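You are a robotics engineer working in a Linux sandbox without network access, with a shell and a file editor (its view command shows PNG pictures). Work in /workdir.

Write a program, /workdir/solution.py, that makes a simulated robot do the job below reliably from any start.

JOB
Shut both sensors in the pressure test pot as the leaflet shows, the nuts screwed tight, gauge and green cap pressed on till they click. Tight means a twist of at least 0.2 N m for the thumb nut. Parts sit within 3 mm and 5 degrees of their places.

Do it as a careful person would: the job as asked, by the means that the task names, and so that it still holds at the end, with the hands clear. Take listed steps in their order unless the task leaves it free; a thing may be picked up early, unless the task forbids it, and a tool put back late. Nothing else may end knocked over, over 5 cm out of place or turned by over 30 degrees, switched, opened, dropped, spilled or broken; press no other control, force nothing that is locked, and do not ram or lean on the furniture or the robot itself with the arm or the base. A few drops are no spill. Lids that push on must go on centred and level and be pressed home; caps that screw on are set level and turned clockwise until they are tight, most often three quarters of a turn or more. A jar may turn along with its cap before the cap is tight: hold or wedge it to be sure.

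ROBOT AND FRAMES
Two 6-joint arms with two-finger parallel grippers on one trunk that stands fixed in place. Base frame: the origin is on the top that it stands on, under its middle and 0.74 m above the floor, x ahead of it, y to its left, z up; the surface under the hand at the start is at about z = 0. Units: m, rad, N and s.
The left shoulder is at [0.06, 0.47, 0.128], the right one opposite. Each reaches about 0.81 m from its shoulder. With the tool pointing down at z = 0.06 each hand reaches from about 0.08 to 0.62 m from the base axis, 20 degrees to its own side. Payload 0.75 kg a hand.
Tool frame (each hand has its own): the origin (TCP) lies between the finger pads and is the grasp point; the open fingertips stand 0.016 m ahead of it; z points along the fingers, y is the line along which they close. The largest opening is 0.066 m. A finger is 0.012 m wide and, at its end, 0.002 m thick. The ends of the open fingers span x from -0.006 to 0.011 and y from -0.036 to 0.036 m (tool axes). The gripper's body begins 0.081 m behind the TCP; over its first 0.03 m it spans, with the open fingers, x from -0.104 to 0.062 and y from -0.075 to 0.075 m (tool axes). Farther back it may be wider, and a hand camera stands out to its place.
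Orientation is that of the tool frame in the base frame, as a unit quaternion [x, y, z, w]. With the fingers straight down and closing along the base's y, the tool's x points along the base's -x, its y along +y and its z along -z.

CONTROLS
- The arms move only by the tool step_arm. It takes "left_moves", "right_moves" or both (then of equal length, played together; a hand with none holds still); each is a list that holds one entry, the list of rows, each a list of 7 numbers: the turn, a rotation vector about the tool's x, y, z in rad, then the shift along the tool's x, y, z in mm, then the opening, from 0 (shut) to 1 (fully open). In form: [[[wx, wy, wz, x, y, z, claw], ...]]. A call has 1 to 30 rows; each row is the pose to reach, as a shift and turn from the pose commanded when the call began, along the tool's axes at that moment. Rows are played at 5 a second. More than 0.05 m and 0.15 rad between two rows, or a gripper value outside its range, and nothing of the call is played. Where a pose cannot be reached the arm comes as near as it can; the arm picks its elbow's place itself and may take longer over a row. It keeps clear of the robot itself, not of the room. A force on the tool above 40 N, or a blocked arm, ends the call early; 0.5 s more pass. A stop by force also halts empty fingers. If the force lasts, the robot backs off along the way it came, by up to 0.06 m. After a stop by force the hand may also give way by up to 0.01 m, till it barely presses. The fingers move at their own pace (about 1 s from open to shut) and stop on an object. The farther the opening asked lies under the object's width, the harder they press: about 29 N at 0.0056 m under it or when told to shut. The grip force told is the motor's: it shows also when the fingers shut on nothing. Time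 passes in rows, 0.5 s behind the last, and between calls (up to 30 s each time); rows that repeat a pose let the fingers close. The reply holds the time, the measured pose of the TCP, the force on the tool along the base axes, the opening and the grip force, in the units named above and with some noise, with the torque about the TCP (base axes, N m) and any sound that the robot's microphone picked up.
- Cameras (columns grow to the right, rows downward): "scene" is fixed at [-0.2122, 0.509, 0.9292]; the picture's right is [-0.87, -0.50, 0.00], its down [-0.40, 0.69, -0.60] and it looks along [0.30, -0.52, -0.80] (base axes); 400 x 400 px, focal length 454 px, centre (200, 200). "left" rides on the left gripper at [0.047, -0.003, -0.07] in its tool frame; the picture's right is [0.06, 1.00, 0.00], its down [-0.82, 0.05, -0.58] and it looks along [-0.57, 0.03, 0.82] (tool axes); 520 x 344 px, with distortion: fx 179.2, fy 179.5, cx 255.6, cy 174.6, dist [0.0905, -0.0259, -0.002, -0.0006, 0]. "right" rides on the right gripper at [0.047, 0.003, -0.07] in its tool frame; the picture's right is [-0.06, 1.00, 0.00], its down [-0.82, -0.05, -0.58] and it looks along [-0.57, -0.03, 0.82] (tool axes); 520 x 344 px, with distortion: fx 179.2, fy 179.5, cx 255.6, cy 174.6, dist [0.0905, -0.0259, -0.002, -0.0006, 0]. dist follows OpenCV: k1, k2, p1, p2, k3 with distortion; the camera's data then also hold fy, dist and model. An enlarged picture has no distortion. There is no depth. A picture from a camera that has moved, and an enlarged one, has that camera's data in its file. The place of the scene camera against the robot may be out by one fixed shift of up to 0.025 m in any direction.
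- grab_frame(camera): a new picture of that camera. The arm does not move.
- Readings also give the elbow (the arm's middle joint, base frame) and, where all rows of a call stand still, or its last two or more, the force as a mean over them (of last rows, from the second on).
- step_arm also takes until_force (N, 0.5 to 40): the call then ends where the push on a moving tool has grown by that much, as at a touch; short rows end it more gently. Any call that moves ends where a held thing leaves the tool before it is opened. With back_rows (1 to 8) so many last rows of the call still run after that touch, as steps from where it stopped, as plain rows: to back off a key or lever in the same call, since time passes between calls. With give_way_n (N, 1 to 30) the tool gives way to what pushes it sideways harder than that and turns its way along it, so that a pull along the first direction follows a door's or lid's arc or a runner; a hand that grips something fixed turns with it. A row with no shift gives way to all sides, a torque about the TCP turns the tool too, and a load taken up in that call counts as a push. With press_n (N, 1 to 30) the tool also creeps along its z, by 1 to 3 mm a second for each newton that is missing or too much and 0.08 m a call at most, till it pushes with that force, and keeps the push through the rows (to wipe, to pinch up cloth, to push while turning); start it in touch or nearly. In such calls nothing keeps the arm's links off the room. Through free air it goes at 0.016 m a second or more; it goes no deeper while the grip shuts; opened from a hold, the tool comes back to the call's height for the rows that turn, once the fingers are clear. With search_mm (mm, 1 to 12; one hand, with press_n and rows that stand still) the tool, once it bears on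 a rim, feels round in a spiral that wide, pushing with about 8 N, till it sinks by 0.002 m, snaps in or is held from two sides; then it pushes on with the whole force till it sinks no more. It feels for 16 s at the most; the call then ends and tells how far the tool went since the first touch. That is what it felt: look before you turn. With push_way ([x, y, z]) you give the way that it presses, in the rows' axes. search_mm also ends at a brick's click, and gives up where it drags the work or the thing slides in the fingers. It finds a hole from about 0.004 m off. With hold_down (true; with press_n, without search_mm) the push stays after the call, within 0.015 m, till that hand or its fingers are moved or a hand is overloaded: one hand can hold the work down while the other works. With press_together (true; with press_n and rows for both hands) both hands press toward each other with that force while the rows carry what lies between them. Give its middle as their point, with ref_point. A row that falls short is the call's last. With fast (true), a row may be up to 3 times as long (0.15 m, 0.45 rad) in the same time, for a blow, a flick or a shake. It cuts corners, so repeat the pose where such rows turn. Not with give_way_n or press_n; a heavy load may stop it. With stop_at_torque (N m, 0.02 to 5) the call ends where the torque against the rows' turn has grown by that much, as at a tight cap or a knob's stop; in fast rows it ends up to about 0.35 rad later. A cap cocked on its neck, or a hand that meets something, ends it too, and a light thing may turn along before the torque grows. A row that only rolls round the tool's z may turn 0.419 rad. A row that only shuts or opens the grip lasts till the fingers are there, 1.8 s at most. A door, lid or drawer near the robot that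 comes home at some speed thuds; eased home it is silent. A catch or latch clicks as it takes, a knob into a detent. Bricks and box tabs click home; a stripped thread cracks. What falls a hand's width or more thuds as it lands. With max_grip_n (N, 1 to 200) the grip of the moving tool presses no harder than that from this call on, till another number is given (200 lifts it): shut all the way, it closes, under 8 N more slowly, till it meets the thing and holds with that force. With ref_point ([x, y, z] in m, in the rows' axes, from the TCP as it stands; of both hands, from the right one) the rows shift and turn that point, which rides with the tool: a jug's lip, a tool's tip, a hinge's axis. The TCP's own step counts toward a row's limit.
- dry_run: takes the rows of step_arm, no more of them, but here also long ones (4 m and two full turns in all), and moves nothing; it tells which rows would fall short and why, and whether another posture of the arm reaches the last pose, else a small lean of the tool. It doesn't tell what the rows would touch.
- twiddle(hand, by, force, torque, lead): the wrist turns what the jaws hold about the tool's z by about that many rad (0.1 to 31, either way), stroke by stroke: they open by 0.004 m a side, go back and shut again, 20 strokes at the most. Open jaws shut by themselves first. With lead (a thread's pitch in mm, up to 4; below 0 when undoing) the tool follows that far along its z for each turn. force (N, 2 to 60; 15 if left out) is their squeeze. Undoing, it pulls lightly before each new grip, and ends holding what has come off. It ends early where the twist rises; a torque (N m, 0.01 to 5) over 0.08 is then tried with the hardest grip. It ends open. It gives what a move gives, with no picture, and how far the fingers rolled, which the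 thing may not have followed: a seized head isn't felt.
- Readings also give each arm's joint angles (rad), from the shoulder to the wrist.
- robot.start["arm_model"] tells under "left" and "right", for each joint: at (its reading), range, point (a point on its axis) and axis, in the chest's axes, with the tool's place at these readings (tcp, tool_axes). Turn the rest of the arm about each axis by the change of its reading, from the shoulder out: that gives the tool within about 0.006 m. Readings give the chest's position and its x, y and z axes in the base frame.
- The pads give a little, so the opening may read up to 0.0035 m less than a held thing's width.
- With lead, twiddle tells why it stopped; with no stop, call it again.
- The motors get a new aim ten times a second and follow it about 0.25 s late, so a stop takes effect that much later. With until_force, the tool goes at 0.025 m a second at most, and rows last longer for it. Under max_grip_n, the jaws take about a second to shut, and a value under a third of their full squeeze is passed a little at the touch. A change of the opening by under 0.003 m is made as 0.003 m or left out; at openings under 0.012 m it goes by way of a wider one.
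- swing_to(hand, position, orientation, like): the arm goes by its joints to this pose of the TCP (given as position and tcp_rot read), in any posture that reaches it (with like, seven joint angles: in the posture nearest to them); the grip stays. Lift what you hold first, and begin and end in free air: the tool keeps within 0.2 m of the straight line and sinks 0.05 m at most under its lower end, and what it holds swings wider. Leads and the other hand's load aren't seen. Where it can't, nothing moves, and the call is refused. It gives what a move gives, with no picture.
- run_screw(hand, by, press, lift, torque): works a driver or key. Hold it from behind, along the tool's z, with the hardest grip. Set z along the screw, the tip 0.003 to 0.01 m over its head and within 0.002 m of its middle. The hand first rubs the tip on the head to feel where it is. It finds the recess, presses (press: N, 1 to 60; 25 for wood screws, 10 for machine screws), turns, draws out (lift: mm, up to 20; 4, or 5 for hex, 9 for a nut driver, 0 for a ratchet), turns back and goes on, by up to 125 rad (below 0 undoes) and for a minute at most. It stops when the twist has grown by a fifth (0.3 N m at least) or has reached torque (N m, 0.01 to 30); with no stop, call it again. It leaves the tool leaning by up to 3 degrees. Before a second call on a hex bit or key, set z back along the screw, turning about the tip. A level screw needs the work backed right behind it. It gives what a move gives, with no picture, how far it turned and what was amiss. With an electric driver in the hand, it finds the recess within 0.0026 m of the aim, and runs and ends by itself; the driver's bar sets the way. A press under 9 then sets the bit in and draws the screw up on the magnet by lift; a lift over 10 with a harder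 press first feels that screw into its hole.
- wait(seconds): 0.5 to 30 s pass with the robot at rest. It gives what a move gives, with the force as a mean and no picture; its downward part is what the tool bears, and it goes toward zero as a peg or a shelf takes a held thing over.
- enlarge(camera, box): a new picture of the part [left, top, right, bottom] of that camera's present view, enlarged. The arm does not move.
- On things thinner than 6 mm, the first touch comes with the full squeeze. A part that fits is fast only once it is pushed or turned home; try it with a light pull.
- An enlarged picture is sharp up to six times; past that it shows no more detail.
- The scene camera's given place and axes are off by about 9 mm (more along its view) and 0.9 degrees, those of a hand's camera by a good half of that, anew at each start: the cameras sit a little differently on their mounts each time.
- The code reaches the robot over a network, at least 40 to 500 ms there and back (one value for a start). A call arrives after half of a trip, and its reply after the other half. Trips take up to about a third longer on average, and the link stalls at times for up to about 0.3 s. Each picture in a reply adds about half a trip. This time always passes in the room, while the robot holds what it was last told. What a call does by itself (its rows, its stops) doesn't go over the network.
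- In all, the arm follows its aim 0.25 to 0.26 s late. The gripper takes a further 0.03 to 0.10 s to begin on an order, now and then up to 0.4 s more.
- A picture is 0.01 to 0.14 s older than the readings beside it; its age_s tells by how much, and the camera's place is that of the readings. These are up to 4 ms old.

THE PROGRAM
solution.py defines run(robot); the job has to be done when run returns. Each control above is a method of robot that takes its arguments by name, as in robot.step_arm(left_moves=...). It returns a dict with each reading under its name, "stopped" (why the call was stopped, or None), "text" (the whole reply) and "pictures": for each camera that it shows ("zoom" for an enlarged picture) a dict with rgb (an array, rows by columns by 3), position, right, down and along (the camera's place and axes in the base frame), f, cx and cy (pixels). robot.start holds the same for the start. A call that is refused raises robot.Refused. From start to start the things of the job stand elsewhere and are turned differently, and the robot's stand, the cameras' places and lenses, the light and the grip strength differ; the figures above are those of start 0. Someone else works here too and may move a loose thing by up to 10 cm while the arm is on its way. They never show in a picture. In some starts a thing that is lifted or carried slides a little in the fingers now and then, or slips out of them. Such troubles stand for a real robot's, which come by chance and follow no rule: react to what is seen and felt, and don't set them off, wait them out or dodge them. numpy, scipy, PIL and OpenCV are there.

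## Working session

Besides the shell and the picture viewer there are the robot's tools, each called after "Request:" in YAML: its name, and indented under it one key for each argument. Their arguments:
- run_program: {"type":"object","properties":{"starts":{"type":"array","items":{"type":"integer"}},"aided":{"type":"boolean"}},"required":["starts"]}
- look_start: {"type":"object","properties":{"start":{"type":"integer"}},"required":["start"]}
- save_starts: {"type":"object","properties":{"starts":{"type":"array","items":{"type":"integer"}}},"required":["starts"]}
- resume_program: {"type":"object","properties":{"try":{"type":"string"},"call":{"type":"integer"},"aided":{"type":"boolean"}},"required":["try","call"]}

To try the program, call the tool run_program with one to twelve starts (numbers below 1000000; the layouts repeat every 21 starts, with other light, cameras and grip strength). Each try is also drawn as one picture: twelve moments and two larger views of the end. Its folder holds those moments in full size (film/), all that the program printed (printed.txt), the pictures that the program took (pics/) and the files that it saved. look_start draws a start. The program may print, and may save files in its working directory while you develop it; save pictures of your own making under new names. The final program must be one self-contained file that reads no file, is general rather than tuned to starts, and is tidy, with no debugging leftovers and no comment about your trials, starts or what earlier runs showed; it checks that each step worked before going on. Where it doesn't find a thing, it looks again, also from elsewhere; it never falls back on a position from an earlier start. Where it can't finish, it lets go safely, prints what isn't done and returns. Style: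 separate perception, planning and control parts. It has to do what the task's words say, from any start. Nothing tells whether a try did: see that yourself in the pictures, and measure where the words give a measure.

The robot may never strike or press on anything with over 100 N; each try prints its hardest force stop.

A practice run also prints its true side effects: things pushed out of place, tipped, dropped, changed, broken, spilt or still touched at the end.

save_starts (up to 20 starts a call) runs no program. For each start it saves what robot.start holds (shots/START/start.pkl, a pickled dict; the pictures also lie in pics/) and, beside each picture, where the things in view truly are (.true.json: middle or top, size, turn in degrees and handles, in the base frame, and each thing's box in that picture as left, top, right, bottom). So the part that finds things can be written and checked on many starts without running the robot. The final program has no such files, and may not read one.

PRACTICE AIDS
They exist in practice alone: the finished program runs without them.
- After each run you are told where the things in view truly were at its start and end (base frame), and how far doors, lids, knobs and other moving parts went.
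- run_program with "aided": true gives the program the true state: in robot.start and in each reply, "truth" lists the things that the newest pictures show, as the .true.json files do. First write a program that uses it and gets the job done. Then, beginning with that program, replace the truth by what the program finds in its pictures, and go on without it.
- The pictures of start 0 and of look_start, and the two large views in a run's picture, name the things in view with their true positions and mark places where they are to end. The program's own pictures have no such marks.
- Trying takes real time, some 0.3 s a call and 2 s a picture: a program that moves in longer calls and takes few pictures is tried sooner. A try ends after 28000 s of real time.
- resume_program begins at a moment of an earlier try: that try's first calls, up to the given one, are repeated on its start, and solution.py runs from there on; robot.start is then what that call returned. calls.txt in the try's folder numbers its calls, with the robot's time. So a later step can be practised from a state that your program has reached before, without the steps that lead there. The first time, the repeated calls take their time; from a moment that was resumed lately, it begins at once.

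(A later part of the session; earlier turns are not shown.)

```bash
cd /workdir && cat src/e_planning.py src/f_control.py
```

```text
# ======================================================================
# Planning: grasps, viewpoints and paths that keep clear of everything.
# ======================================================================

DOWN = turn(y=np.pi)


class Trouble(Exception):
    """A step cannot go on as planned."""


class Room:
    """All that one arm has to keep clear of."""

    FAR = 40.0

    def __init__(self, belief, hand, ignore=(), reserved=()):
        self.belief, self.hand, self.chain = belief, hand, belief.chains[hand]
        carried = belief.carried_by(hand)
        self.load = [(belief.mean[name], belief.parts[name]) for name in carried]
        self.things = [(belief.where(name), shape) for name, shape in belief.parts.items()
                       if name not in carried and name not in ignore]
        self.robot = MAST + list(reserved)
        if other_than(hand) not in ignore:
            self.robot += belief.arm_bodies(other_than(hand))
        self.pedestal = belief.limbs(hand, self.chain.home)[0]
        self.no_go = pose(self.chain.shoulder * (1, 1, 0)), ARM_FOOT

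    def gap(self, T, shape, bodies):
        gap = min(self.FAR, apply(T, shape.points)[:, 2].min())
        for B, body in bodies:
            gap = gap_between(T, shape, B, body, gap)
        return gap

    def gaps(self, q, opening):
        """The clearances of the fingers, of the rest of the arm, and of what the hand carries."""
        T, bodies = self.belief.tool_at(self.hand, q), self.things + self.robot
        fingers, palm = gripper(round(opening))
        _, upper_arm, forearm = self.belief.limbs(self.hand, q)
        own = [self.pedestal, upper_arm]
        tips, body = (min(self.gap(T, shape, bodies + own), gap_between(self.chain.forward(q)[0], shape, *self.no_go, self.FAR))
                      for shape in (fingers, palm))
        load = min([self.gap(T @ held, shape, bodies + own) for held, shape in self.load], default=self.FAR)
        return np.array([tips, min(body, self.gap(*forearm, bodies)), load])

    def strain(self, q):
        """How awkward a posture is: near a joint's limit, stretched out, or with a straight wrist."""
        wrist = self.chain.forward(q)[2][4]
        stretch = length(wrist - self.chain.shoulder)
        margin = min(self.chain.margin(q), abs(q[4]) - 0.25)
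        if margin < 0.1 or stretch > 597:
            return np.inf
        return max(0.0, 0.45 - margin) * 6 + (max(0.0, stretch - 530) / 35) ** 2

    def cost(self, T, opening, low, high):
        """How bad it is to work between these heights over T."""
        total = 0.0
        for height in np.linspace(low, high, 2 + int(high - low) // 60):
            q = self.belief.joints_for(self.hand, shift(z=height) @ T)
            if q is None or self.strain(q) == np.inf:
                return np.inf
            fingers, arm, _ = self.gaps(q, opening)
            if fingers < 0.3 or arm < 3:
                return np.inf
            total = max(total, self.strain(q) + max(0.0, 3 - fingers) + (max(0.0, 25 - arm) / 9) ** 2)
        return total

    def sweep(self, T, opening):
        """The widest span of the wrist's roll through which the hand is clear at T."""
        q = self.belief.joints_for(self.hand, T)
        if q is None or self.strain(self.chain.rolled(q, 0.0)) == np.inf:
            return 0.0, 0.0
        rolls = np.linspace(-2.7, 2.7, 19)
        clear = [np.all(self.gaps(self.chain.rolled(q, roll), opening)[:2] > (0.3, 12)) for roll in rolls]
        spans = [[roll for roll, _ in group] for free, group in itertools.groupby(zip(rolls, clear), lambda x: x[1]) if free]
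        widest = max(spans, key=len, default=[0.0])
        return widest[0], widest[-1]

    def is_clear(self, path, opening, needed):
        for a, b in zip(path, path[1:]):
            count = int(np.abs(b - a) @ (500, 500, 400, 200, 250, 120) / 18) + 1
            for k in sorted(range(1, count + 1), key=lambda k: -(k & -k)):
                if np.any(self.gaps(a + (b - a) * k / count, opening) < needed):
                    return False
        return True

    def raised(self, q, height):
        """The posture with the tool lifted to this height, and drawn in as far as that takes."""
        T = self.belief.tool_at(self.hand, q)
        inward = unit((self.chain.shoulder - T[:3, 3]) * (1, 1, 0))
        for back in range(0, 200, 20):
            lifted = self.belief.joints_for(self.hand, pose(max(0, height - T[2, 3]) * UP + back * inward) @ T, q)
            if lifted is not None and self.strain(lifted) < 3:
                return lifted
        return q

    def route(self, goal, opening):
        """Joint waypoints to the goal: up, across and down, as low as is safe."""
        start = self.belief.joints[self.hand]
        ends = np.minimum(self.gaps(start, opening), self.gaps(goal, opening))
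        if self.gaps(goal, opening).min() < 0:
            raise Trouble('the %s hand has no room where it has to go' % self.hand)
        lowest = min(self.belief.tool_at(self.hand, q)[2, 3] for q in (start, goal))
        rng = np.random.default_rng(0)
        for margin in (24, 14):
            needed = np.minimum(margin, ends - 2)
            for rise in (0, 30, 60, 90, 120, 160, 200, 250):
                path = [start, self.raised(start, lowest + rise), self.raised(goal, lowest + rise), goal]
                if self.is_clear(path, opening, needed):
                    return path[1:]
        for _ in range(60):
            first, last = (self.raised(q, rng.uniform(100, 330)) for q in (start, goal))
            via = first + (last - first) * rng.uniform(0, 1, 6)
            via[[1, 2, 4]] = self.chain.home[[1, 2, 4]] + rng.normal(0, 0.3, 3)
            path = [start, first, via, last, goal]
            if self.chain.margin(via) > 0.1 and self.is_clear(path, opening, needed):
                return path[1:]
        raise Trouble('the %s hand has no clear way' % self.hand)

    def viewpoint(self, target, distances, elevations, heading=None, turns=(0, 20, -20, 40, -40)):
        """A free posture from which the hand's camera sees the target; the first choices are preferred."""
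        if heading is None:
            heading = bearing(target - self.chain.shoulder)
        eye = self.belief.mean[self.hand + ' camera'][:3, 3]
        choices = sorted(itertools.product(*map(enumerate, (distances, elevations, turns))),
                         key=lambda choice: sum(rank for rank, _ in choice))
        for (_, distance), (_, elevation), (_, swing) in choices:
            way = heading + swing * DEG
            sight = compass(way) * np.cos(elevation * DEG) - UP * np.sin(elevation * DEG)
            T = pose(target - distance * sight) @ turn(z=way) @ DOWN @ turn(y=(elevation - 72) * DEG) @ pose(-eye)
            q = self.belief.joints_for(self.hand, T)
            if q is not None and self.strain(q) < 1 and self.gaps(q, OPEN).min() >= 30:
                return q
        return None


class Handling:
    """How a kind of part is taken: the fingertips go to one of `points` and close along one of `bearings`."""

    def __init__(self, width, points, bearings=(0, 180), leans=(0, 15, -15, 30, -30), folds=24, spare=14.0,
                 slack=8.0):
        self.width, self.folds = width, folds
        self.opening, self.loose = min(OPEN, width + spare), width + min(spare, slack)
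        self.styles = sorted(
            (((lean / 15) ** 2 * 0.5 + abs(point[0]) / 30 + (abs(wrap(way, 180)) / 15 if folds == 2 else 0),
              shift(*point) @ turn(z=way * DEG) @ DOWN @ turn(y=lean * DEG) @ pose(-FINGERTIP))
             for point, way, lean in itertools.product(points, bearings, leans)), key=lambda style: style[0])

    def spins(self):
        return [turn(z=2 * np.pi * k / self.folds) for k in range(self.folds)]


HANDLING = {
    'lower seal': Handling(7.0, [(0, 49, 2.0)], leans=(0, 10, -10)),
    'cradle': Handling(4.5, [(x, y, 11) for x in (0, 6, -6) for y in (18.75, -18.75)], leans=(0, 15, -15),
                       folds=2, spare=7.5),
    'sensor': Handling(8.5, [(0, 0, 51)], (0, 180, 20, 200, -20, 160, 45, 225, -45, 135), folds=2, slack=4),
    'barrel': Handling(4.7, [(0, 47.65, 72)]),
    'upper seal': Handling(8.6, [(0, 49.7, 3.0)], leans=(0, 10, -10)),
    'lid': Handling(21.8, [(0, 0, 19)], range(0, 120, 20), folds=3),
    'nut': Handling(24.7, [(0, 0, 5)], [0]),
    'gauge': Handling(49.8, [(0, 0, 25)], [0]),
    'cap': Handling(13.4, [(0, 0, 6)], [0], (0, 15, -15, 25, -25, 35, -35, 45, -45, 55, -55, 62, -62)),
}


def plan_transfer(belief, name, place, drop, rise, hands=HANDS):
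    """The best hand, its pose against the part, and the part's pose at its place; or None."""
    handling, source = HANDLING[kind_of(name)], belief.where(name)
    spins, best, lowest = handling.spins(), None, np.inf
    for hand in hands:
        room = Room(belief, hand, ignore=(name, other_than(hand)))
        for awkwardness, style in handling.styles:
            if awkwardness >= lowest:
                break
            taking = [room.cost(source @ spin @ style, handling.opening, 0, 30) for spin in spins]
            if awkwardness + min(taking) >= lowest:
                continue
            putting = [room.cost(place @ spin @ style, handling.loose, drop, rise) for spin in spins]
            for (first, cost), (last, more) in itertools.product(zip(spins, taking), zip(spins, putting)):
                roll = wrap(bearing((place @ last)[:3, 0]) - bearing((source @ first)[:3, 0]))
                total = awkwardness + cost + more + 0.1 * abs(roll)
                if total < lowest:
                    best, lowest = (hand, first @ style, place @ last @ inverse(first)), total
    return best


def plan_placing(belief, name, place, drop, rise):
    """The best pose at its place for a part as it sits in the hand; or None."""
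    handling, hand = HANDLING[kind_of(name)], belief.parents[name]
    room, grasp = Room(belief, hand, ignore=(other_than(hand),)), inverse(belief.mean[name])
    poses = [place @ spin for spin in handling.spins()]
    costs = [room.cost(T @ grasp, handling.loose, drop, rise) + 2 * (T is not poses[0]) for T in poses]
    return poses[np.argmin(costs)] if min(costs) < np.inf else None


# ======================================================================
# Control: moving soft joints with friction to where they are wanted.
# ======================================================================

class Friction:
    """How far a joint's aim must lead the joint before it moves, either way. Learnt while moving."""

    SCATTER = 3e-3

    def __init__(self):
        self.state = np.c_[np.zeros(6), np.ones(6)]
        self.cov = np.tile(np.diag([0.005 ** 2, 0.35 ** 2]), (6, 1, 1))

    @staticmethod
    def usual(reach, ways):
        sag = np.array([0, -0.04 * reach, -6.0, 0, 0, 0])
        return (sag + ways * np.array([1.8, 7 + 0.022 * reach, 8.0, 3.5, 4.0, 3.0])) * 1e-3

    def lead(self, reach, ways):
        return self.state[:, 0] + self.state[:, 1] * self.usual(reach, ways)

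    def forget(self, amount):
        self.cov[:, 0, 0] += amount ** 2
        self.cov[:, 1, 1] += 0.02 ** 2

    def learn(self, reach, ways, shortfall):
        rows = np.c_[np.ones(6), self.usual(reach, ways)] * (ways != 0)[:, None]
        shared = np.einsum('jab,jb->ja', self.cov, rows)
        gain = shared / ((shared * rows).sum(axis=1) + self.SCATTER ** 2)[:, None]
        self.state += gain * shortfall[:, None]
        self.state = np.clip(self.state, (-0.012, 0.5), (0.012, 1.8))
        self.cov -= gain[:, :, None] * shared[:, None, :]


class Arm:
    """Drives one arm. Rows count from the commanded pose, so that pose is kept track of."""

    GIVE = np.array([23, 3.8, 4.2, 80, 27, 80]) * 1e-6  # rad for each N mm on a joint

    def __init__(self, robot, belief, hand, arms):
        self.robot, self.belief, self.hand, self.arms = robot, belief, hand, arms
        self.chain, self.friction = belief.chains[hand], Friction()
        self.command = self.chain.forward(self.joints)[0]
        self.opening, self.reply, self.heard, self.stop = OPEN, robot.start, '', ''

    @property
    def joints(self):
        return self.belief.joints[self.hand]

    @property
    def tool(self):
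        return self.belief.where(self.hand)

    @property
    def width(self):
        return self.belief.openings[self.hand]

    @property
    def wound(self):
        return self.chain.handed * self.joints[5]

    @property
    def bears(self):
        """Whether the tool rests on something."""
        return self.reply[self.hand + '_contact_force'][2] > 6.5

    def lead(self, q, ways=0):
        return self.friction.lead(self.reach(q), ways)

    def reach(self, q):
        return length((self.chain.forward(q)[0][:3, 3] - self.chain.shoulder)[:2])

    def joints_for(self, T, afresh=False):
        """The joints for a pose: near the present ones, or worked out afresh."""
        q = self.belief.joints_for(self.hand, T, None if afresh else self.joints)
        if q is None or self.chain.margin(q) < 0:
            raise Trouble('the %s hand cannot reach' % self.hand)
        return q

    def take(self, reply):
        self.reply = reply
        self.heard += str(reply.get('heard') or '')
        self.belief.sense(reply)

    def anchor(self):
        """Commands the present pose outright, after which the commanded pose is known."""
        T = self.chain.forward(self.joints + self.lead(self.joints))[0]
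        try:
            self.take(self.robot.swing_to(
                hand=self.hand, position=(T[:3, 3] / 1000).tolist(),
                orientation=Rotation.from_matrix(T[:3, :3]).as_quat().tolist(),
                like=np.insert(self.joints, 2, 0.0).tolist()))
        except self.robot.Refused:
            T = self.chain.forward(self.joints)[0]
        self.command = T

    def play(self, aims, **options):
        """Plays joint aims as rows; tells whether all of them ran."""
        poses = []
        for aim in aims:
            before = poses[-1] if poses else self.command
            step = step_of(inverse(before) @ self.chain.forward(aim)[0])
            count = int(max(length(step[:3]) / 0.14, length(step[3:]) / 47)) + 1
            poses += [before @ step_pose(step * (k + 1) / count) for k in range(count)]
        return self.play_poses(poses, **options)

    def play_poses(self, poses, **options):
        while poses:
            turned = [length(step_of(inverse(self.command) @ T)[:3]) > 2.8 for T in poses[:30]] + [True]
            batch, poses = poses[:turned.index(True)], poses[turned.index(True):]
            rows = [step_of(inverse(self.command) @ T).tolist() + [self.opening / OPEN] for T in batch]
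            self.take(self.robot.step_arm(**{self.hand + '_moves': [rows]}, **options))
            self.command, self.stop = batch[-1], self.reply['stopped'] or ''
            if self.stop:
                for arm in self.arms.values():
                    arm.anchor()
                return False
            if 'out of reach' in self.reply['text']:
                self.anchor()
                raise Trouble('the %s hand cannot reach' % self.hand)
        return True

    def follow(self, path, free=True):
        """Leads the joints along a path, each by its friction, and eases off at the end."""
        start, aims, ways, run = self.joints, [], np.zeros(6), np.zeros(6)
        for before, q in zip([start] + path[:-1], path):
            turned = (np.abs(q - before) > 1e-4) & (np.sign(q - before) != ways)
            ways, run = np.where(turned, np.sign(q - before), ways), np.where(turned, 0, run) + np.abs(q - before)
            aims += [q + self.lead(q, ways)] if aims else [before + self.lead(q, ways), q + self.lead(q, ways)]
        goal = path[-1]
        done = self.play(aims + [aims[-1], goal + self.lead(goal)])
        self.friction.forget(1e-3 + 4e-3 * min(1.0, length(goal - start)))
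        if done and free and not self.bears:
            self.friction.learn(self.reach(goal), ways * (run > 4e-3), goal - self.joints)
        return done

    def travel(self, waypoints, pace=35.0):
        """Goes by joint waypoints, easing in and out of each, at about `pace` mm a row."""
        path = []
        for a, b in zip([self.joints] + waypoints, waypoints):
            step = step_of(inverse(self.chain.forward(a)[0]) @ self.chain.forward(b)[0])
            count = int(1.4 * max(length(step[3:]), 270 * np.abs(b - a).max()) / pace) + 2
            if np.abs(b - a).max() > 1e-3:
                path += [a + (b - a) * (1 - np.cos(np.pi * k / count)) / 2 for k in range(1, count + 1)]
        if path and not self.follow(path):
            raise Trouble('the %s arm was stopped on its way' % self.hand)

    def go(self, goal, ignore=()):
        self.travel(Room(self.belief, self.hand, ignore).route(goal, self.width))

    def line(self, start, end, pace):
        """The joints along a straight line between two poses of the tool."""
        step = step_of(inverse(start) @ end)
        count = int(max(length(step[3:]), 200 * length(step[:3])) / pace) + 1
        return [self.joints_for(start @ step_pose(step * k / count)) for k in range(1, count + 1)]

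    def glide(self, T, pace=10.0, free=True):
        return self.follow(self.line(self.tool, T, pace), free)

    def approach(self, T, beyond=0.0, free=True):
        """Backs off and comes down to T, and on `beyond` it, dragging every joint the same way each time."""
        q = self.joints_for(T)
        rise = self.joints_for(shift(z=8) @ T) - q
        J = self.chain.forward(q)[1]
        ways = np.where(np.abs(rise) > 2e-3, np.sign(rise), np.where(T[2, :3] @ J[3:] < -50, -1, 1))
        back = ways * np.maximum(np.abs(rise), (6e-3, 10e-3, 8e-3, 7e-3, 8e-3, 10e-3))
        deeper = self.line(T, shift(z=-beyond) @ T, 3.0) if beyond else []
        return self.follow([q + back, q + back, q + back / 2, q] + deeper, free)

    def miss(self, T, point):
        """How far a point of the tool is from where it would be with the tool at T, and the angle between."""
        return apply(self.tool, point) - apply(T, point), length(step_of(inverse(T) @ self.tool)[:3])

    def settle(self, T, within, point=FINGERTIP):
        """Repeats the approach until the point is this near its aim sideways."""
        for _ in range(7):
            if not self.approach(T):
                raise Trouble('the %s arm was stopped' % self.hand)
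            offset, angle = self.miss(T, point)
            if self.bears and offset[2] > 3:
                raise Trouble('the %s hand meets something' % self.hand)
            if self.bears and offset[2] > -1 and length(offset[:2]) < 1 + within:
                self.relax()
                return True
            if length(offset[:2]) < within and abs(offset[2]) < 0.5 + 1.5 * within and angle < 0.004 + 0.006 * within:
                return True
        return False

    def push(self, T, force, point):
        """Aims at T and leans on from there, so that a point of the tool presses straight down."""
        q = self.joints_for(T)
        tool, J, _ = self.chain.forward(q)
        torques = J.T @ np.r_[np.cross(point, -tool[2, :3]), -tool[2, :3]] * force
        aim = q + self.lead(q, np.sign(self.joints_for(shift(z=-3) @ T) - q)) + self.GIVE * torques
        step = step_of(inverse(self.command) @ self.chain.forward(aim)[0])
        return self.play_poses([self.command @ step_pose(step * min(1, k / 4)) for k in range(1, 6)])

    def relax(self):
        """Stops pressing on whatever the tool touches."""
        self.play([self.joints + self.lead(self.joints)] * 2)

    def roll(self, angle, pace=0.41, about=(0, 0, 0), **options):
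        """Lets the fingers reach their opening, then turns the tool about its axis or one beside it."""
        count = int(abs(angle) / pace) + 1
        return self.play_poses([self.command @ pose(about) @ turn(z=angle * k / count) @ inverse(pose(about))
                                for k in range(count + 1)], **options)

    def set_opening(self, opening, **options):
        if opening != self.opening:
            self.opening = opening
            self.play_poses([self.command], **options)
```

```bash
cd /workdir && cat src/c_perception.py
```

```text
# ======================================================================
# Perception: one joint estimate of the parts' poses and of the arms' and
# cameras' own errors, corrected by fitting outlines to pictures.
# ======================================================================

def spread(rotation, position):
    """Six standard deviations from degrees and mm, each given as one number or three."""
    return np.r_[np.ones(3) * rotation * DEG, np.ones(3) * position]


def read_pose(reading, hand):
    return pose(np.array(reading[hand + '_position']) * 1000,
                Rotation.from_quat(reading[hand + '_tcp_rot']).as_matrix())


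def picture_pose(picture):
    axes = np.c_[picture['right'], picture['down'], picture['along']]
    return pose(np.array(picture['position']) * 1000, Rotation.from_matrix(axes).as_matrix())


class Belief:
    """A Kalman filter over a tree of frames: hands, cameras and parts."""

    JOINT_DOUBT = np.r_[np.full(6, 3.0 * DEG), np.array([0.0, 0.5, 0.5, 0.3, 0.5, 0.0]) * DEG + 1e-6]
    SLACK = spread(0.1, 0.4)
    MOUNT_DOUBT = {'scene': spread(1.0, 15), 'left': spread(0.7, 6), 'right': spread(0.7, 6)}

    def __init__(self, start):
        self.mean, self.slots, self.parents, self.cov = {}, {}, {}, np.zeros((0, 0))
        self.chains, self.joints, self.mounts, self.openings = {}, {}, {}, {}
        self.parts, self.cache = {}, {}
        chest = pose(np.array(start['chest position']) * 1000,
                     Rotation.from_matrix(np.array(start['chest axes']).T).as_matrix())
        for hand in HANDS:
            self.chains[hand] = Chain(start['arm_model'][hand], chest)
            self.enter(hand + ' joints', np.zeros(12), self.JOINT_DOUBT)
            self.enter(hand, np.eye(4), self.SLACK)
            self.joints[hand] = self.chains[hand].home
        self.sense(start)
        for camera, doubt in self.MOUNT_DOUBT.items():
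            mount = picture_pose(start['pictures'][camera])
            if camera in HANDS:
                mount = inverse(self.chains[camera].forward(self.joints[camera])[0]) @ mount
            self.mounts[camera] = mount
            self.enter(camera + ' camera', mount, doubt, camera if camera in HANDS else None)

    def enter(self, name, mean, doubt, parent=None):
        """Sets a frame anew, independent of all else."""
        if name not in self.slots:
            self.slots[name] = slice(len(self.cov), len(self.cov) + len(doubt))
            self.cov = np.pad(self.cov, (0, len(doubt)))
        slot = self.slots[name]
        self.cov[slot, :] = self.cov[:, slot] = 0
        self.cov[slot, slot] = np.diag(doubt ** 2)
        self.mean[name], self.parents[name] = mean, parent

    def put(self, name, T, doubt, parent=None):
        self.enter(name, T, doubt, parent)
        self.parts[name] = SHAPES[kind_of(name)]

    def loosen(self, name, doubt):
        slot = self.slots[name]
        self.cov[slot, slot] += np.diag(doubt ** 2)

    def attach(self, name, parent):
        """From now on the part moves with another frame; it stays where it is."""
        self.mean[name], rows = self.relative(parent, name)
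        self.parents[name] = parent
        slot = self.slots[name]
        self.cov[slot, :] = rows @ self.cov
        self.cov[:, slot] = self.cov @ rows.T

    def sense(self, reading):
        """Takes in the arms' readings."""
        for hand in HANDS:
            q = np.array(reading[hand + '_joint angles'])[Chain.JOINTS]
            T, J, _ = self.chains[hand].forward(q)
            weights = np.r_[np.full(3, 1 / 6e-4), np.full(3, 1 / 0.04)]
            miss = step_of(inverse(T) @ read_pose(reading, hand))
            rows = np.vstack([J * weights[:, None], np.eye(6) / 4e-4])
            self.move_joints(hand, q + np.linalg.lstsq(rows, np.r_[miss * weights, np.zeros(6)], rcond=None)[0])
            self.openings[hand] = reading[hand + '_gripper_width'] * 1000

    def move_joints(self, hand, q):
        """What the arm's error had beyond its model fades as the arm moves on."""
        kept = np.exp(-length(q - self.joints[hand]) / 0.5)
        slot = self.slots[hand]
        self.joints[hand] = q
        self.mean[hand] = step_pose(kept * step_of(self.mean[hand]))
        self.cov[slot, :] *= kept
        self.cov[:, slot] *= kept
        self.cov[slot, slot] += np.diag((1 - kept ** 2) * self.SLACK ** 2)

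    def arm(self, hand, q):
        """The tool's true pose at the readings q, its Jacobian by the arm's errors, and the joints' places."""
        errors = self.mean[hand + ' joints']
        key = q.tobytes() + errors.tobytes()
        if self.cache.get(hand, (None,))[0] != key:
            T, J, _ = self.chains[hand].forward(q)
            levers = -T[2, :3] @ J[3:] / 400
            T, J, pivots = self.chains[hand].forward(q + errors[:6] + errors[6:] * levers)
            self.cache[hand] = key, (T, np.c_[J, J * levers], pivots)
        return self.cache[hand][1]

    def joints_for(self, hand, T, near=None):
        """The readings at which the tool is truly at T, or None."""
        chain = self.chains[hand]
        q = chain.solve(T) if near is None else near
        for _ in range(3):
            if q is not None:
                q = chain.refine(chain.forward(q)[0] @ inverse(self.tool_at(hand, q)) @ T, q)
        return q

    def tool_at(self, hand, q):
        return self.arm(hand, q)[0] @ self.mean[hand]

    def where(self, name):
        if name in HANDS:
            return self.tool_at(name, self.joints[name])
        return np.eye(4) if name is None else self.where(self.parents[name]) @ self.mean[name]

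    def jacobian(self, name):
        """How the frame steps, in its own axes, with each entry of the state."""
        J = np.zeros((6, len(self.cov)))
        if name is not None:
            if name in HANDS:
                J[:, self.slots[name + ' joints']] = self.arm(name, self.joints[name])[1]
            else:
                J = self.jacobian(self.parents[name])
            J = adjoint(inverse(self.mean[name])) @ J
            J[:, self.slots[name]] += np.eye(6)
        return J

    def between(self, base, name):
        return inverse(self.where(base)) @ self.where(name)

    def relative(self, base, name):
        T = self.between(base, name)
        return T, self.jacobian(name) - adjoint(inverse(T)) @ self.jacobian(base)

    def doubt(self, base, name):
        """The standard deviations of one frame against another."""
        J = self.relative(base, name)[1]
        return np.sqrt(np.diag(J @ self.cov @ J.T))

    def corrected(self, mean, change):
        self.mean = {name: value + change[self.slots[name]] if value.ndim == 1
                     else value @ step_pose(change[self.slots[name]]) for name, value in mean.items()}

    def learn(self, J, miss, doubt):
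        """Takes in that J times the state's error is `miss`, give or take `doubt`."""
        gain = self.cov @ J.T @ np.linalg.inv(J @ self.cov @ J.T + np.diag(doubt ** 2))
        self.corrected(self.mean, gain @ miss)
        self.cov -= gain @ J @ self.cov
        self.cov = (self.cov + self.cov.T) / 2

    def tie(self, camera, name, doubt):
        """Takes in that the part is within `doubt` of the line of sight on which it is believed to be."""
        T, J = self.relative(camera, name)
        across = np.linalg.svd((T[:3, :3].T @ T[:3, 3])[None])[2][1:]
        self.learn(across @ J[3:], np.zeros(2), np.full(2, doubt))

    def limbs(self, hand, q):
        """Poses and shapes of an arm, without its gripper."""
        pivots = self.arm(hand, q)[2]
        shoulder, elbow, wrist = pivots[[1, 2, 4]]
        return [link(shoulder * (1, 1, 0), shoulder + 35 * UP, 62), link(shoulder, elbow, 48), link(elbow, wrist, 36)]

    def arm_bodies(self, hand, q=None):
        q = self.joints[hand] if q is None else q
        return [(self.tool_at(hand, q), shape) for shape in gripper(round(self.openings[hand]))] + self.limbs(hand, q)

    def carried_by(self, frame):
        return [name for name in self.parts if self.parents[name] == frame]

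    def blockers(self):
        """Poses and shapes of all that may hide a part from a camera."""
        bodies = [(self.where(name), shape) for name, shape in self.parts.items()] + MAST
        return bodies + [body for hand in HANDS for body in self.arm_bodies(hand)]


class View:
    """An undistorted picture, made ready for finding edges."""

    def __init__(self, belief, camera, picture):
        self.camera, self.frame = camera, camera + ' camera'
        self.f, self.centre = picture['f'], np.array([picture['cx'], picture['cy']]) - 0.5
        self.size = np.array(picture['rgb'].shape[1::-1])
        self.colour = cv2.GaussianBlur(picture['rgb'].astype(np.float32), (0, 0), 0.7)
        logs = np.log(self.colour + 12)
        self.tone = np.dstack([logs.mean(axis=2), logs[..., 0] - logs[..., 1], logs[..., 2] - logs[..., 1]])
        if camera in HANDS:
            tool = picture_pose(picture) @ inverse(belief.mounts[camera])
            q = belief.chains[camera].refine(tool, belief.joints[camera])
            belief.move_joints(camera, belief.joints[camera] if q is None else q)
        self.joints, self.openings = dict(belief.joints), dict(belief.openings)

    def flatten_shadows(self):
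        """Leaves no edges within what is dark."""
        level = cv2.threshold((self.tone[..., 0] * 40).astype(np.uint8), 0, 1, cv2.THRESH_OTSU)[0] / 40
        self.tone[..., 0] = np.maximum(self.tone[..., 0], level - 0.1)

    def pixels(self, points):
        return points[..., :2] / np.maximum(points[..., 2:], 1e-3) * self.f + self.centre

    def rays(self, pixels):
        return np.c_[(pixels - self.centre) / self.f, np.ones(len(pixels))]

    def holds(self, pixels, border=3):
        return np.all((pixels > border) & (pixels < self.size - 1 - border), axis=-1)


def sample(image, pixels):
    pixels = pixels.astype(np.float32)
    return cv2.remap(image, pixels[..., 0], pixels[..., 1], cv2.INTER_LINEAR, borderMode=cv2.BORDER_REPLICATE)


def cast(bodies, camera, rays):
    """For each ray of the camera: the depth, the skin and the solid that it meets first."""
    depth, skin, met = np.full(len(rays), np.inf), np.zeros(len(rays), int), np.zeros(len(rays), np.int64)
    directions = unit(rays)
    for T, shape in bodies:
        A = inverse(T) @ camera
        eye, middle = A[:3, 3], A[:3, :3].T @ (shape.middle - A[:3, 3])
        ahead = np.maximum(directions @ middle, 0)
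        near = np.nonzero(middle @ middle - ahead ** 2 < shape.radius ** 2)[0]
        if not len(near):
            continue
        local = rays[near] @ A[:3, :3].T
        for solid in shape.solids:
            with np.errstate(divide='ignore', invalid='ignore'):
                t, on_top = solid.hit(eye, local)
            first = t < depth[near]
            which = near[first]
            depth[which], met[which] = t[first], id(solid)
            skin[which] = np.where(on_top[first], SKIN_NUMBER[solid.top], SKIN_NUMBER[solid.skin])
    return depth, skin, met


class Outline:
    """The points of a shape at which the view should show an edge, and the contrast due there."""

    SPACING = 6.0

    def __init__(self, view, camera, T, shape, bodies):
        self.view = view
        A = inverse(camera) @ T
        eye = inverse(A)[:3, 3]
        spacing = self.SPACING * max(length(eye - shape.middle), 60) / view.f
        edges = [solid.edges(eye, min(spacing, shape.radius / 4)) for solid in shape.solids]
        owners = np.concatenate([np.full(len(e[0]), id(solid), np.int64) for e, solid in zip(edges, shape.solids)])
        self.points, self.tangents = (np.vstack(column) for column in zip(*edges))
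        self.marks = np.concatenate([np.full(len(e[0]), solid.aside) for e, solid in zip(edges, shape.solids)])
        self.weights = np.zeros((len(self.points), 4))
        self.project(A)
        owners = owners[self.keep((self.local[:, 2] > 15) & view.holds(self.pixels))]
        count = len(owners)
        sides = np.vstack([self.pixels - 0.25 * self.normals, self.pixels + 0.25 * self.normals])
        depth, skin, met = (column.reshape(2, count) for column in cast(bodies, camera, view.rays(sides)))
        before, after = SKIN_WEIGHTS[skin]
        self.weights = np.c_[after[:, :3] - before[:, :3], np.maximum(before[:, 3], after[:, 3])]
        own = met == owners
        self.outward = own[0] * 1.0 - own[1]
        stepped = (skin[0] != skin[1]) | ((np.minimum(depth, 1e6).max(axis=0) > self.local[:, 2] + 8)
                                          & (self.weights[:, 3] > 0.5))
        kept = own.any(axis=0) & stepped & (depth.min(axis=0) > self.local[:, 2] - 3.2) & self.weights.any(axis=1)
        self.outward = self.outward[self.keep(kept)]

    def __len__(self):
        return len(self.points)

    def keep(self, which):
        for name in ('points', 'tangents', 'marks', 'weights', 'local', 'pixels', 'normals'):
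            setattr(self, name, getattr(self, name)[which])
        return which

    def project(self, A):
        """Sees the points with the shape at A in the camera's frame."""
        self.A, self.local = A, apply(A, self.points)
        self.pixels = self.view.pixels(self.local)
        along = unit(self.view.pixels(apply(A, self.points + 0.01 * self.tangents)) - self.pixels)
        self.normals = np.c_[-along[:, 1], along[:, 0]]

    def slopes(self, directions):
        """How far the pixels move along these directions with a step of the shape."""
        z = self.local[:, 2:]
        g = np.c_[directions, -(directions * self.local[:, :2]).sum(axis=1, keepdims=True) / z] * self.view.f / z
        g = g @ self.A[:3, :3]
        return np.c_[np.cross(self.points, g), g]

    def contrast(self, steps):
        return np.einsum('ntc,nc->nt', steps, self.weights[:, :3]) + np.abs(steps[..., 0]) * self.weights[:, 3:]

    def best_shift(self, cov, flows):
        """The likeliest mean shift in the picture that the covariance allows; each point flows its own way."""
        reach = 3.5 * np.sqrt(np.diag(cov)) + 1
        pitch = max(1.0, reach.max() / 20)
        shifts = np.stack(np.meshgrid(*[np.arange(-r, r + pitch, pitch) for r in reach]), axis=-1).reshape(-1, 2)
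        tone = cv2.GaussianBlur(self.view.tone, (0, 0), 0.7 * pitch)
        pixels, across = self.pixels[:, None] + shifts @ flows.transpose(0, 2, 1), 1.2 * pitch * self.normals[:, None]
        votes = np.clip(self.contrast(sample(tone, pixels + across) - sample(tone, pixels - across)), -0.1, 0.3)
        unlikely = np.einsum('ni,ij,nj->n', shifts, np.linalg.inv(cov + np.eye(2)), shifts)
        return shifts[np.argmax(votes.mean(axis=0) - 0.002 * unlikely)]

    def offsets(self, reach):
        """How far along its normal each point has its edge, and that edge's contrast if it has one."""
        t = np.arange(-np.ceil(reach) - 1.5, np.ceil(reach) + 1.6, 0.5)
        line = self.pixels[:, None] + t[:, None] * self.normals[:, None]
        along = (self.normals[:, ::-1] * (1, -1))[:, None]
        tone, colour = (sum(sample(image, line + k * along) for k in (-1, 0, 1)) / 3
                        for image in (self.view.tone, self.view.colour))
        t, rows = t[2:-2], np.arange(len(self))
        contrast = self.contrast(tone[:, 4:] - tone[:, :-4])
        slope = np.linalg.norm(colour[:, 3:-1] - colour[:, 1:-3], axis=2)
        rough = np.argmax(contrast * np.exp(-0.5 * (t / reach) ** 2), axis=1)
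        peak = np.clip(np.argmax(slope * (np.abs(np.arange(len(t)) - rough[:, None]) <= 2), axis=1), 1, len(t) - 2)
        a, b, c = (slope[rows, peak + k] for k in (-1, 0, 1))
        offsets = t[peak] + 0.25 * np.clip((a - c) / np.minimum(a - 2 * b + c, -1e-6), -2, 2)
        return offsets, contrast[rows, rough] * ((contrast[rows, rough] > 0.06) & (b > 1.5) & (b >= a) & (b >= c))


class Fit:
    """Fits a shape to a view, searching as far as it may be off unless it is known to be `near`.

    The belief changes only with accept()."""

    FLOOR = np.diag(spread(0.08, 0.08) ** 2)

    def __init__(self, belief, view, name, shape=None, near=False, start=np.zeros(6)):
        self.belief, self.view, self.name, self.near = belief, view, name, near
        self.shape = shape or belief.parts[name]
        self.share, self.marked, self.count, self.surprise, self.strength = 0.0, 0.0, 0, 0.0, 0.0
        self.mean = belief.mean
        J = belief.relative(view.frame, name)[1]
        self.prior = J @ belief.cov @ J.T + np.diag(spread(1e-3, 1e-3) ** 2)
        self.gain = belief.cov @ J.T @ np.linalg.inv(self.prior)
        self.take(start)
        self.run()
        belief.mean = self.mean

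    def or_better(self):
        """The strongest of this fit and of those that begin at the corners of its doubt."""
        sizes, axes = np.linalg.eigh(self.prior[3:, 3:])
        corners = {tuple(np.where(sizes > 1, signs, 0)) for signs in itertools.product((-1.2, 1.2), repeat=3)}
        gain = self.prior[:, 3:] @ axes / np.sqrt(sizes)
        fits = [Fit(self.belief, self.view, self.name, self.shape, start=gain @ corner) for corner in sorted(corners)]
        return max([self] + fits, key=lambda fit: fit.strength * (fit.count >= 12) - 0.001 * fit.surprise)

    def trace(self):
        belief = self.belief
        T = belief.where(self.name)
        bodies = belief.blockers() if self.name in belief.parts else [(T, self.shape)]
        return Outline(self.view, belief.where(self.view.frame), T, self.shape, bodies)

    def take(self, step):
        self.step = step
        self.belief.corrected(self.mean, self.gain @ step)
        return self.belief.between(self.view.frame, self.name)

    def run(self):
        outline = self.trace()
        if len(outline) < 8:
            return
        flows = np.stack([outline.slopes(np.tile(axis, (len(outline), 1))) for axis in np.eye(2)], axis=1)
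        flow = flows.mean(axis=0)
        cov, rest = flow @ self.prior @ flow.T, self.prior
        if np.trace(cov) > 1.5 and not self.near:
            gain = self.prior @ flow.T @ np.linalg.inv(cov + np.eye(2) * max(0.5, np.trace(cov) / 400))
            self.take(self.step + gain @ outline.best_shift(cov, flows @ gain))
            rest = self.prior - gain @ flow @ self.prior
            outline = self.trace()
        if len(outline) < 8:
            return
        G = outline.slopes(outline.normals)
        reach = np.clip(2.5 * np.sqrt(np.einsum('ni,ij,nj->n', G, rest, G).mean()), 3, 4 if self.near else 16)
        while reach > 2:
            outline.project(self.take(self.improve(outline, reach)))
            reach *= 0.65
        outline = self.trace()
        self.count = len(outline)
        if self.count < 8:
            return
        for _ in range(2):
            outline.project(self.take(self.improve(outline, 2.0)))
        self.outline = outline
        self.share = float(np.mean(self.agreeing))
        self.marked = (self.agreeing & outline.marks).sum() / max(outline.marks.sum(), 12)
        self.surprise = float(self.softened()[0] @ np.linalg.solve(self.prior, self.softened()[0]))

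    def improve(self, outline, reach):
        """One robust least-squares step. The seventh unknown is how much larger than life edges look."""
        offsets, contrast = outline.offsets(reach)
        found = contrast > 0
        G = np.c_[outline.slopes(outline.normals), outline.outward]
        target = offsets + G[:, :6] @ self.step
        swell = np.hypot(0.15, 0.08 * self.view.f / outline.local[:, 2].mean())
        prior = np.pad(np.linalg.inv(self.prior), (0, 1))
        x, scale = np.r_[self.step, 0.0], reach / 2.5
        for _ in range(6):
            weights = found / (1 + ((target - G @ x) / scale) ** 2) ** 2 / (0.75 * scale) ** 2
            H, b = G.T @ (G * weights[:, None]), G.T @ (weights * target)
            H[6, 6] += 1 / swell ** 2
            x = np.linalg.solve(H + prior, b)
        self.information = H[:6, :6] - np.outer(H[:6, 6], H[6, :6]) / H[6, 6]
        self.pull = b[:6] - H[:6, 6] * b[6] / H[6, 6]
        self.agreeing = found & (np.abs(target - G @ x) < max(0.8, 3 * swell))
        self.strength = float(np.mean(np.minimum(contrast, 0.4) * self.agreeing))
        return x[:6]

    def softened(self):
        """The step and its covariance, allowing for a model that is not quite exact."""
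        soften = np.linalg.inv(np.eye(6) + self.information @ self.FLOOR)
        cov = np.linalg.inv(np.linalg.inv(self.prior) + soften @ self.information)
        return cov @ soften @ self.pull, cov

    def accept(self):
        step, cov = self.softened()
        self.take(step)
        belief = self.belief
        belief.cov -= self.gain @ (self.prior - cov) @ self.gain.T
        belief.cov = (belief.cov + belief.cov.T) / 2


class Eyes:
    """Takes pictures and keeps the belief true to them."""

    SHARES = {'base': 0.4, 'gauge': 0.35, 'holder': 0.4, 'sensor': 0.4, 'leaflet': 0.4, 'nut': 0.45, 'cap': 0.45}

    def __init__(self, robot, belief):
        self.robot, self.belief = robot, belief
        self.lenses = robot.start['pictures']
        self.denied = set()

    def box(self, camera, points):
        """The part of the camera's picture that shows these points."""
        lens = self.lenses[camera]
        size = np.array(lens['rgb'].shape[1::-1], float)
        local = apply(inverse(self.belief.where(camera + ' camera')), points)
        xy = local[:, :2] / np.maximum(local[:, 2:], 10)
        k1, k2 = lens.get('dist', (0, 0))[:2]
        r2 = np.minimum((xy ** 2).sum(axis=1, keepdims=True), 2.0)
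        pixels = np.clip(xy * (1 + k1 * r2 + k2 * r2 ** 2) * lens['f'] + (lens['cx'], lens['cy']), 0, size)
        low, high = pixels.min(axis=0), pixels.max(axis=0)
        half = size / 2 * np.clip(((high - low + 16) / size).max(), 1 / 5, 1)
        middle = np.clip((low + high) / 2, half, size - half)
        return np.round(np.r_[middle - half, middle + half]).astype(int).tolist()

    def view(self, camera, points=None):
        """A picture of these points, or of all that the camera sees."""
        box = [0, 0, *self.lenses[camera]['rgb'].shape[1::-1]] if points is None else self.box(camera, points)
        return View(self.belief, camera, self.robot.enlarge(camera=camera, box=box)['pictures']['zoom'])

    def good(self, fit):
        return fit.count >= 12 and fit.share >= self.SHARES.get(kind_of(fit.name), 0.55) and fit.surprise < 30

    def confirm(self, view, name, near=False, thorough=False):
        """Whether the view shows the part where it is believed to be; if so, that is learnt from."""
        fit = Fit(self.belief, view, name, near=near)
        if thorough and fit.count >= 12:
            fit = fit.or_better()
        if self.good(fit):
            fit.accept()
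            self.denied.discard(name)
        elif fit.count >= 25 and fit.share < 0.15:
            self.denied.add(name)
        return self.good(fit)

    def follow(self, view, name, doubt):
        """As confirm, but the part may have moved by `doubt`."""
        if self.confirm(view, name):
            return True
        cov = self.belief.cov.copy()
        self.belief.loosen(name, doubt)
        if self.confirm(view, name, thorough=True):
            return True
        self.belief.cov = cov
        return False

    def look(self, camera, *names):
        """Takes a picture of these parts and tells which parts it shows."""
        belief = self.belief
        view = self.view(camera, np.vstack([apply(belief.where(name), belief.parts[name].points) for name in names]))
        seen = set()
        for name in sorted(belief.parts, key=lambda name: name not in names):
            if name not in names:
                found = name != 'leaflet' and self.confirm(view, name)
            else:
                found = self.follow(view, name, spread(5, 4) if belief.parents[name] else spread((0, 0, 6), (6, 6, 0)))
            if found:
                seen.add(name)
        return seen

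    def measure_fingers(self, hand):
        """Learns how the camera sits on the hand from where it sees the fingers."""
        opening = self.belief.openings[hand]
        shape = Shape(finger(1, opening), finger(-1, opening))
        view = self.view(hand, apply(self.belief.where(hand), shape.points[shape.points[:, 2] > -20]))
        view.flatten_shadows()
        for _ in range(2):
            fit = Fit(self.belief, view, hand, shape).or_better()
            if fit.share > 0.5:
                fit.accept()
```

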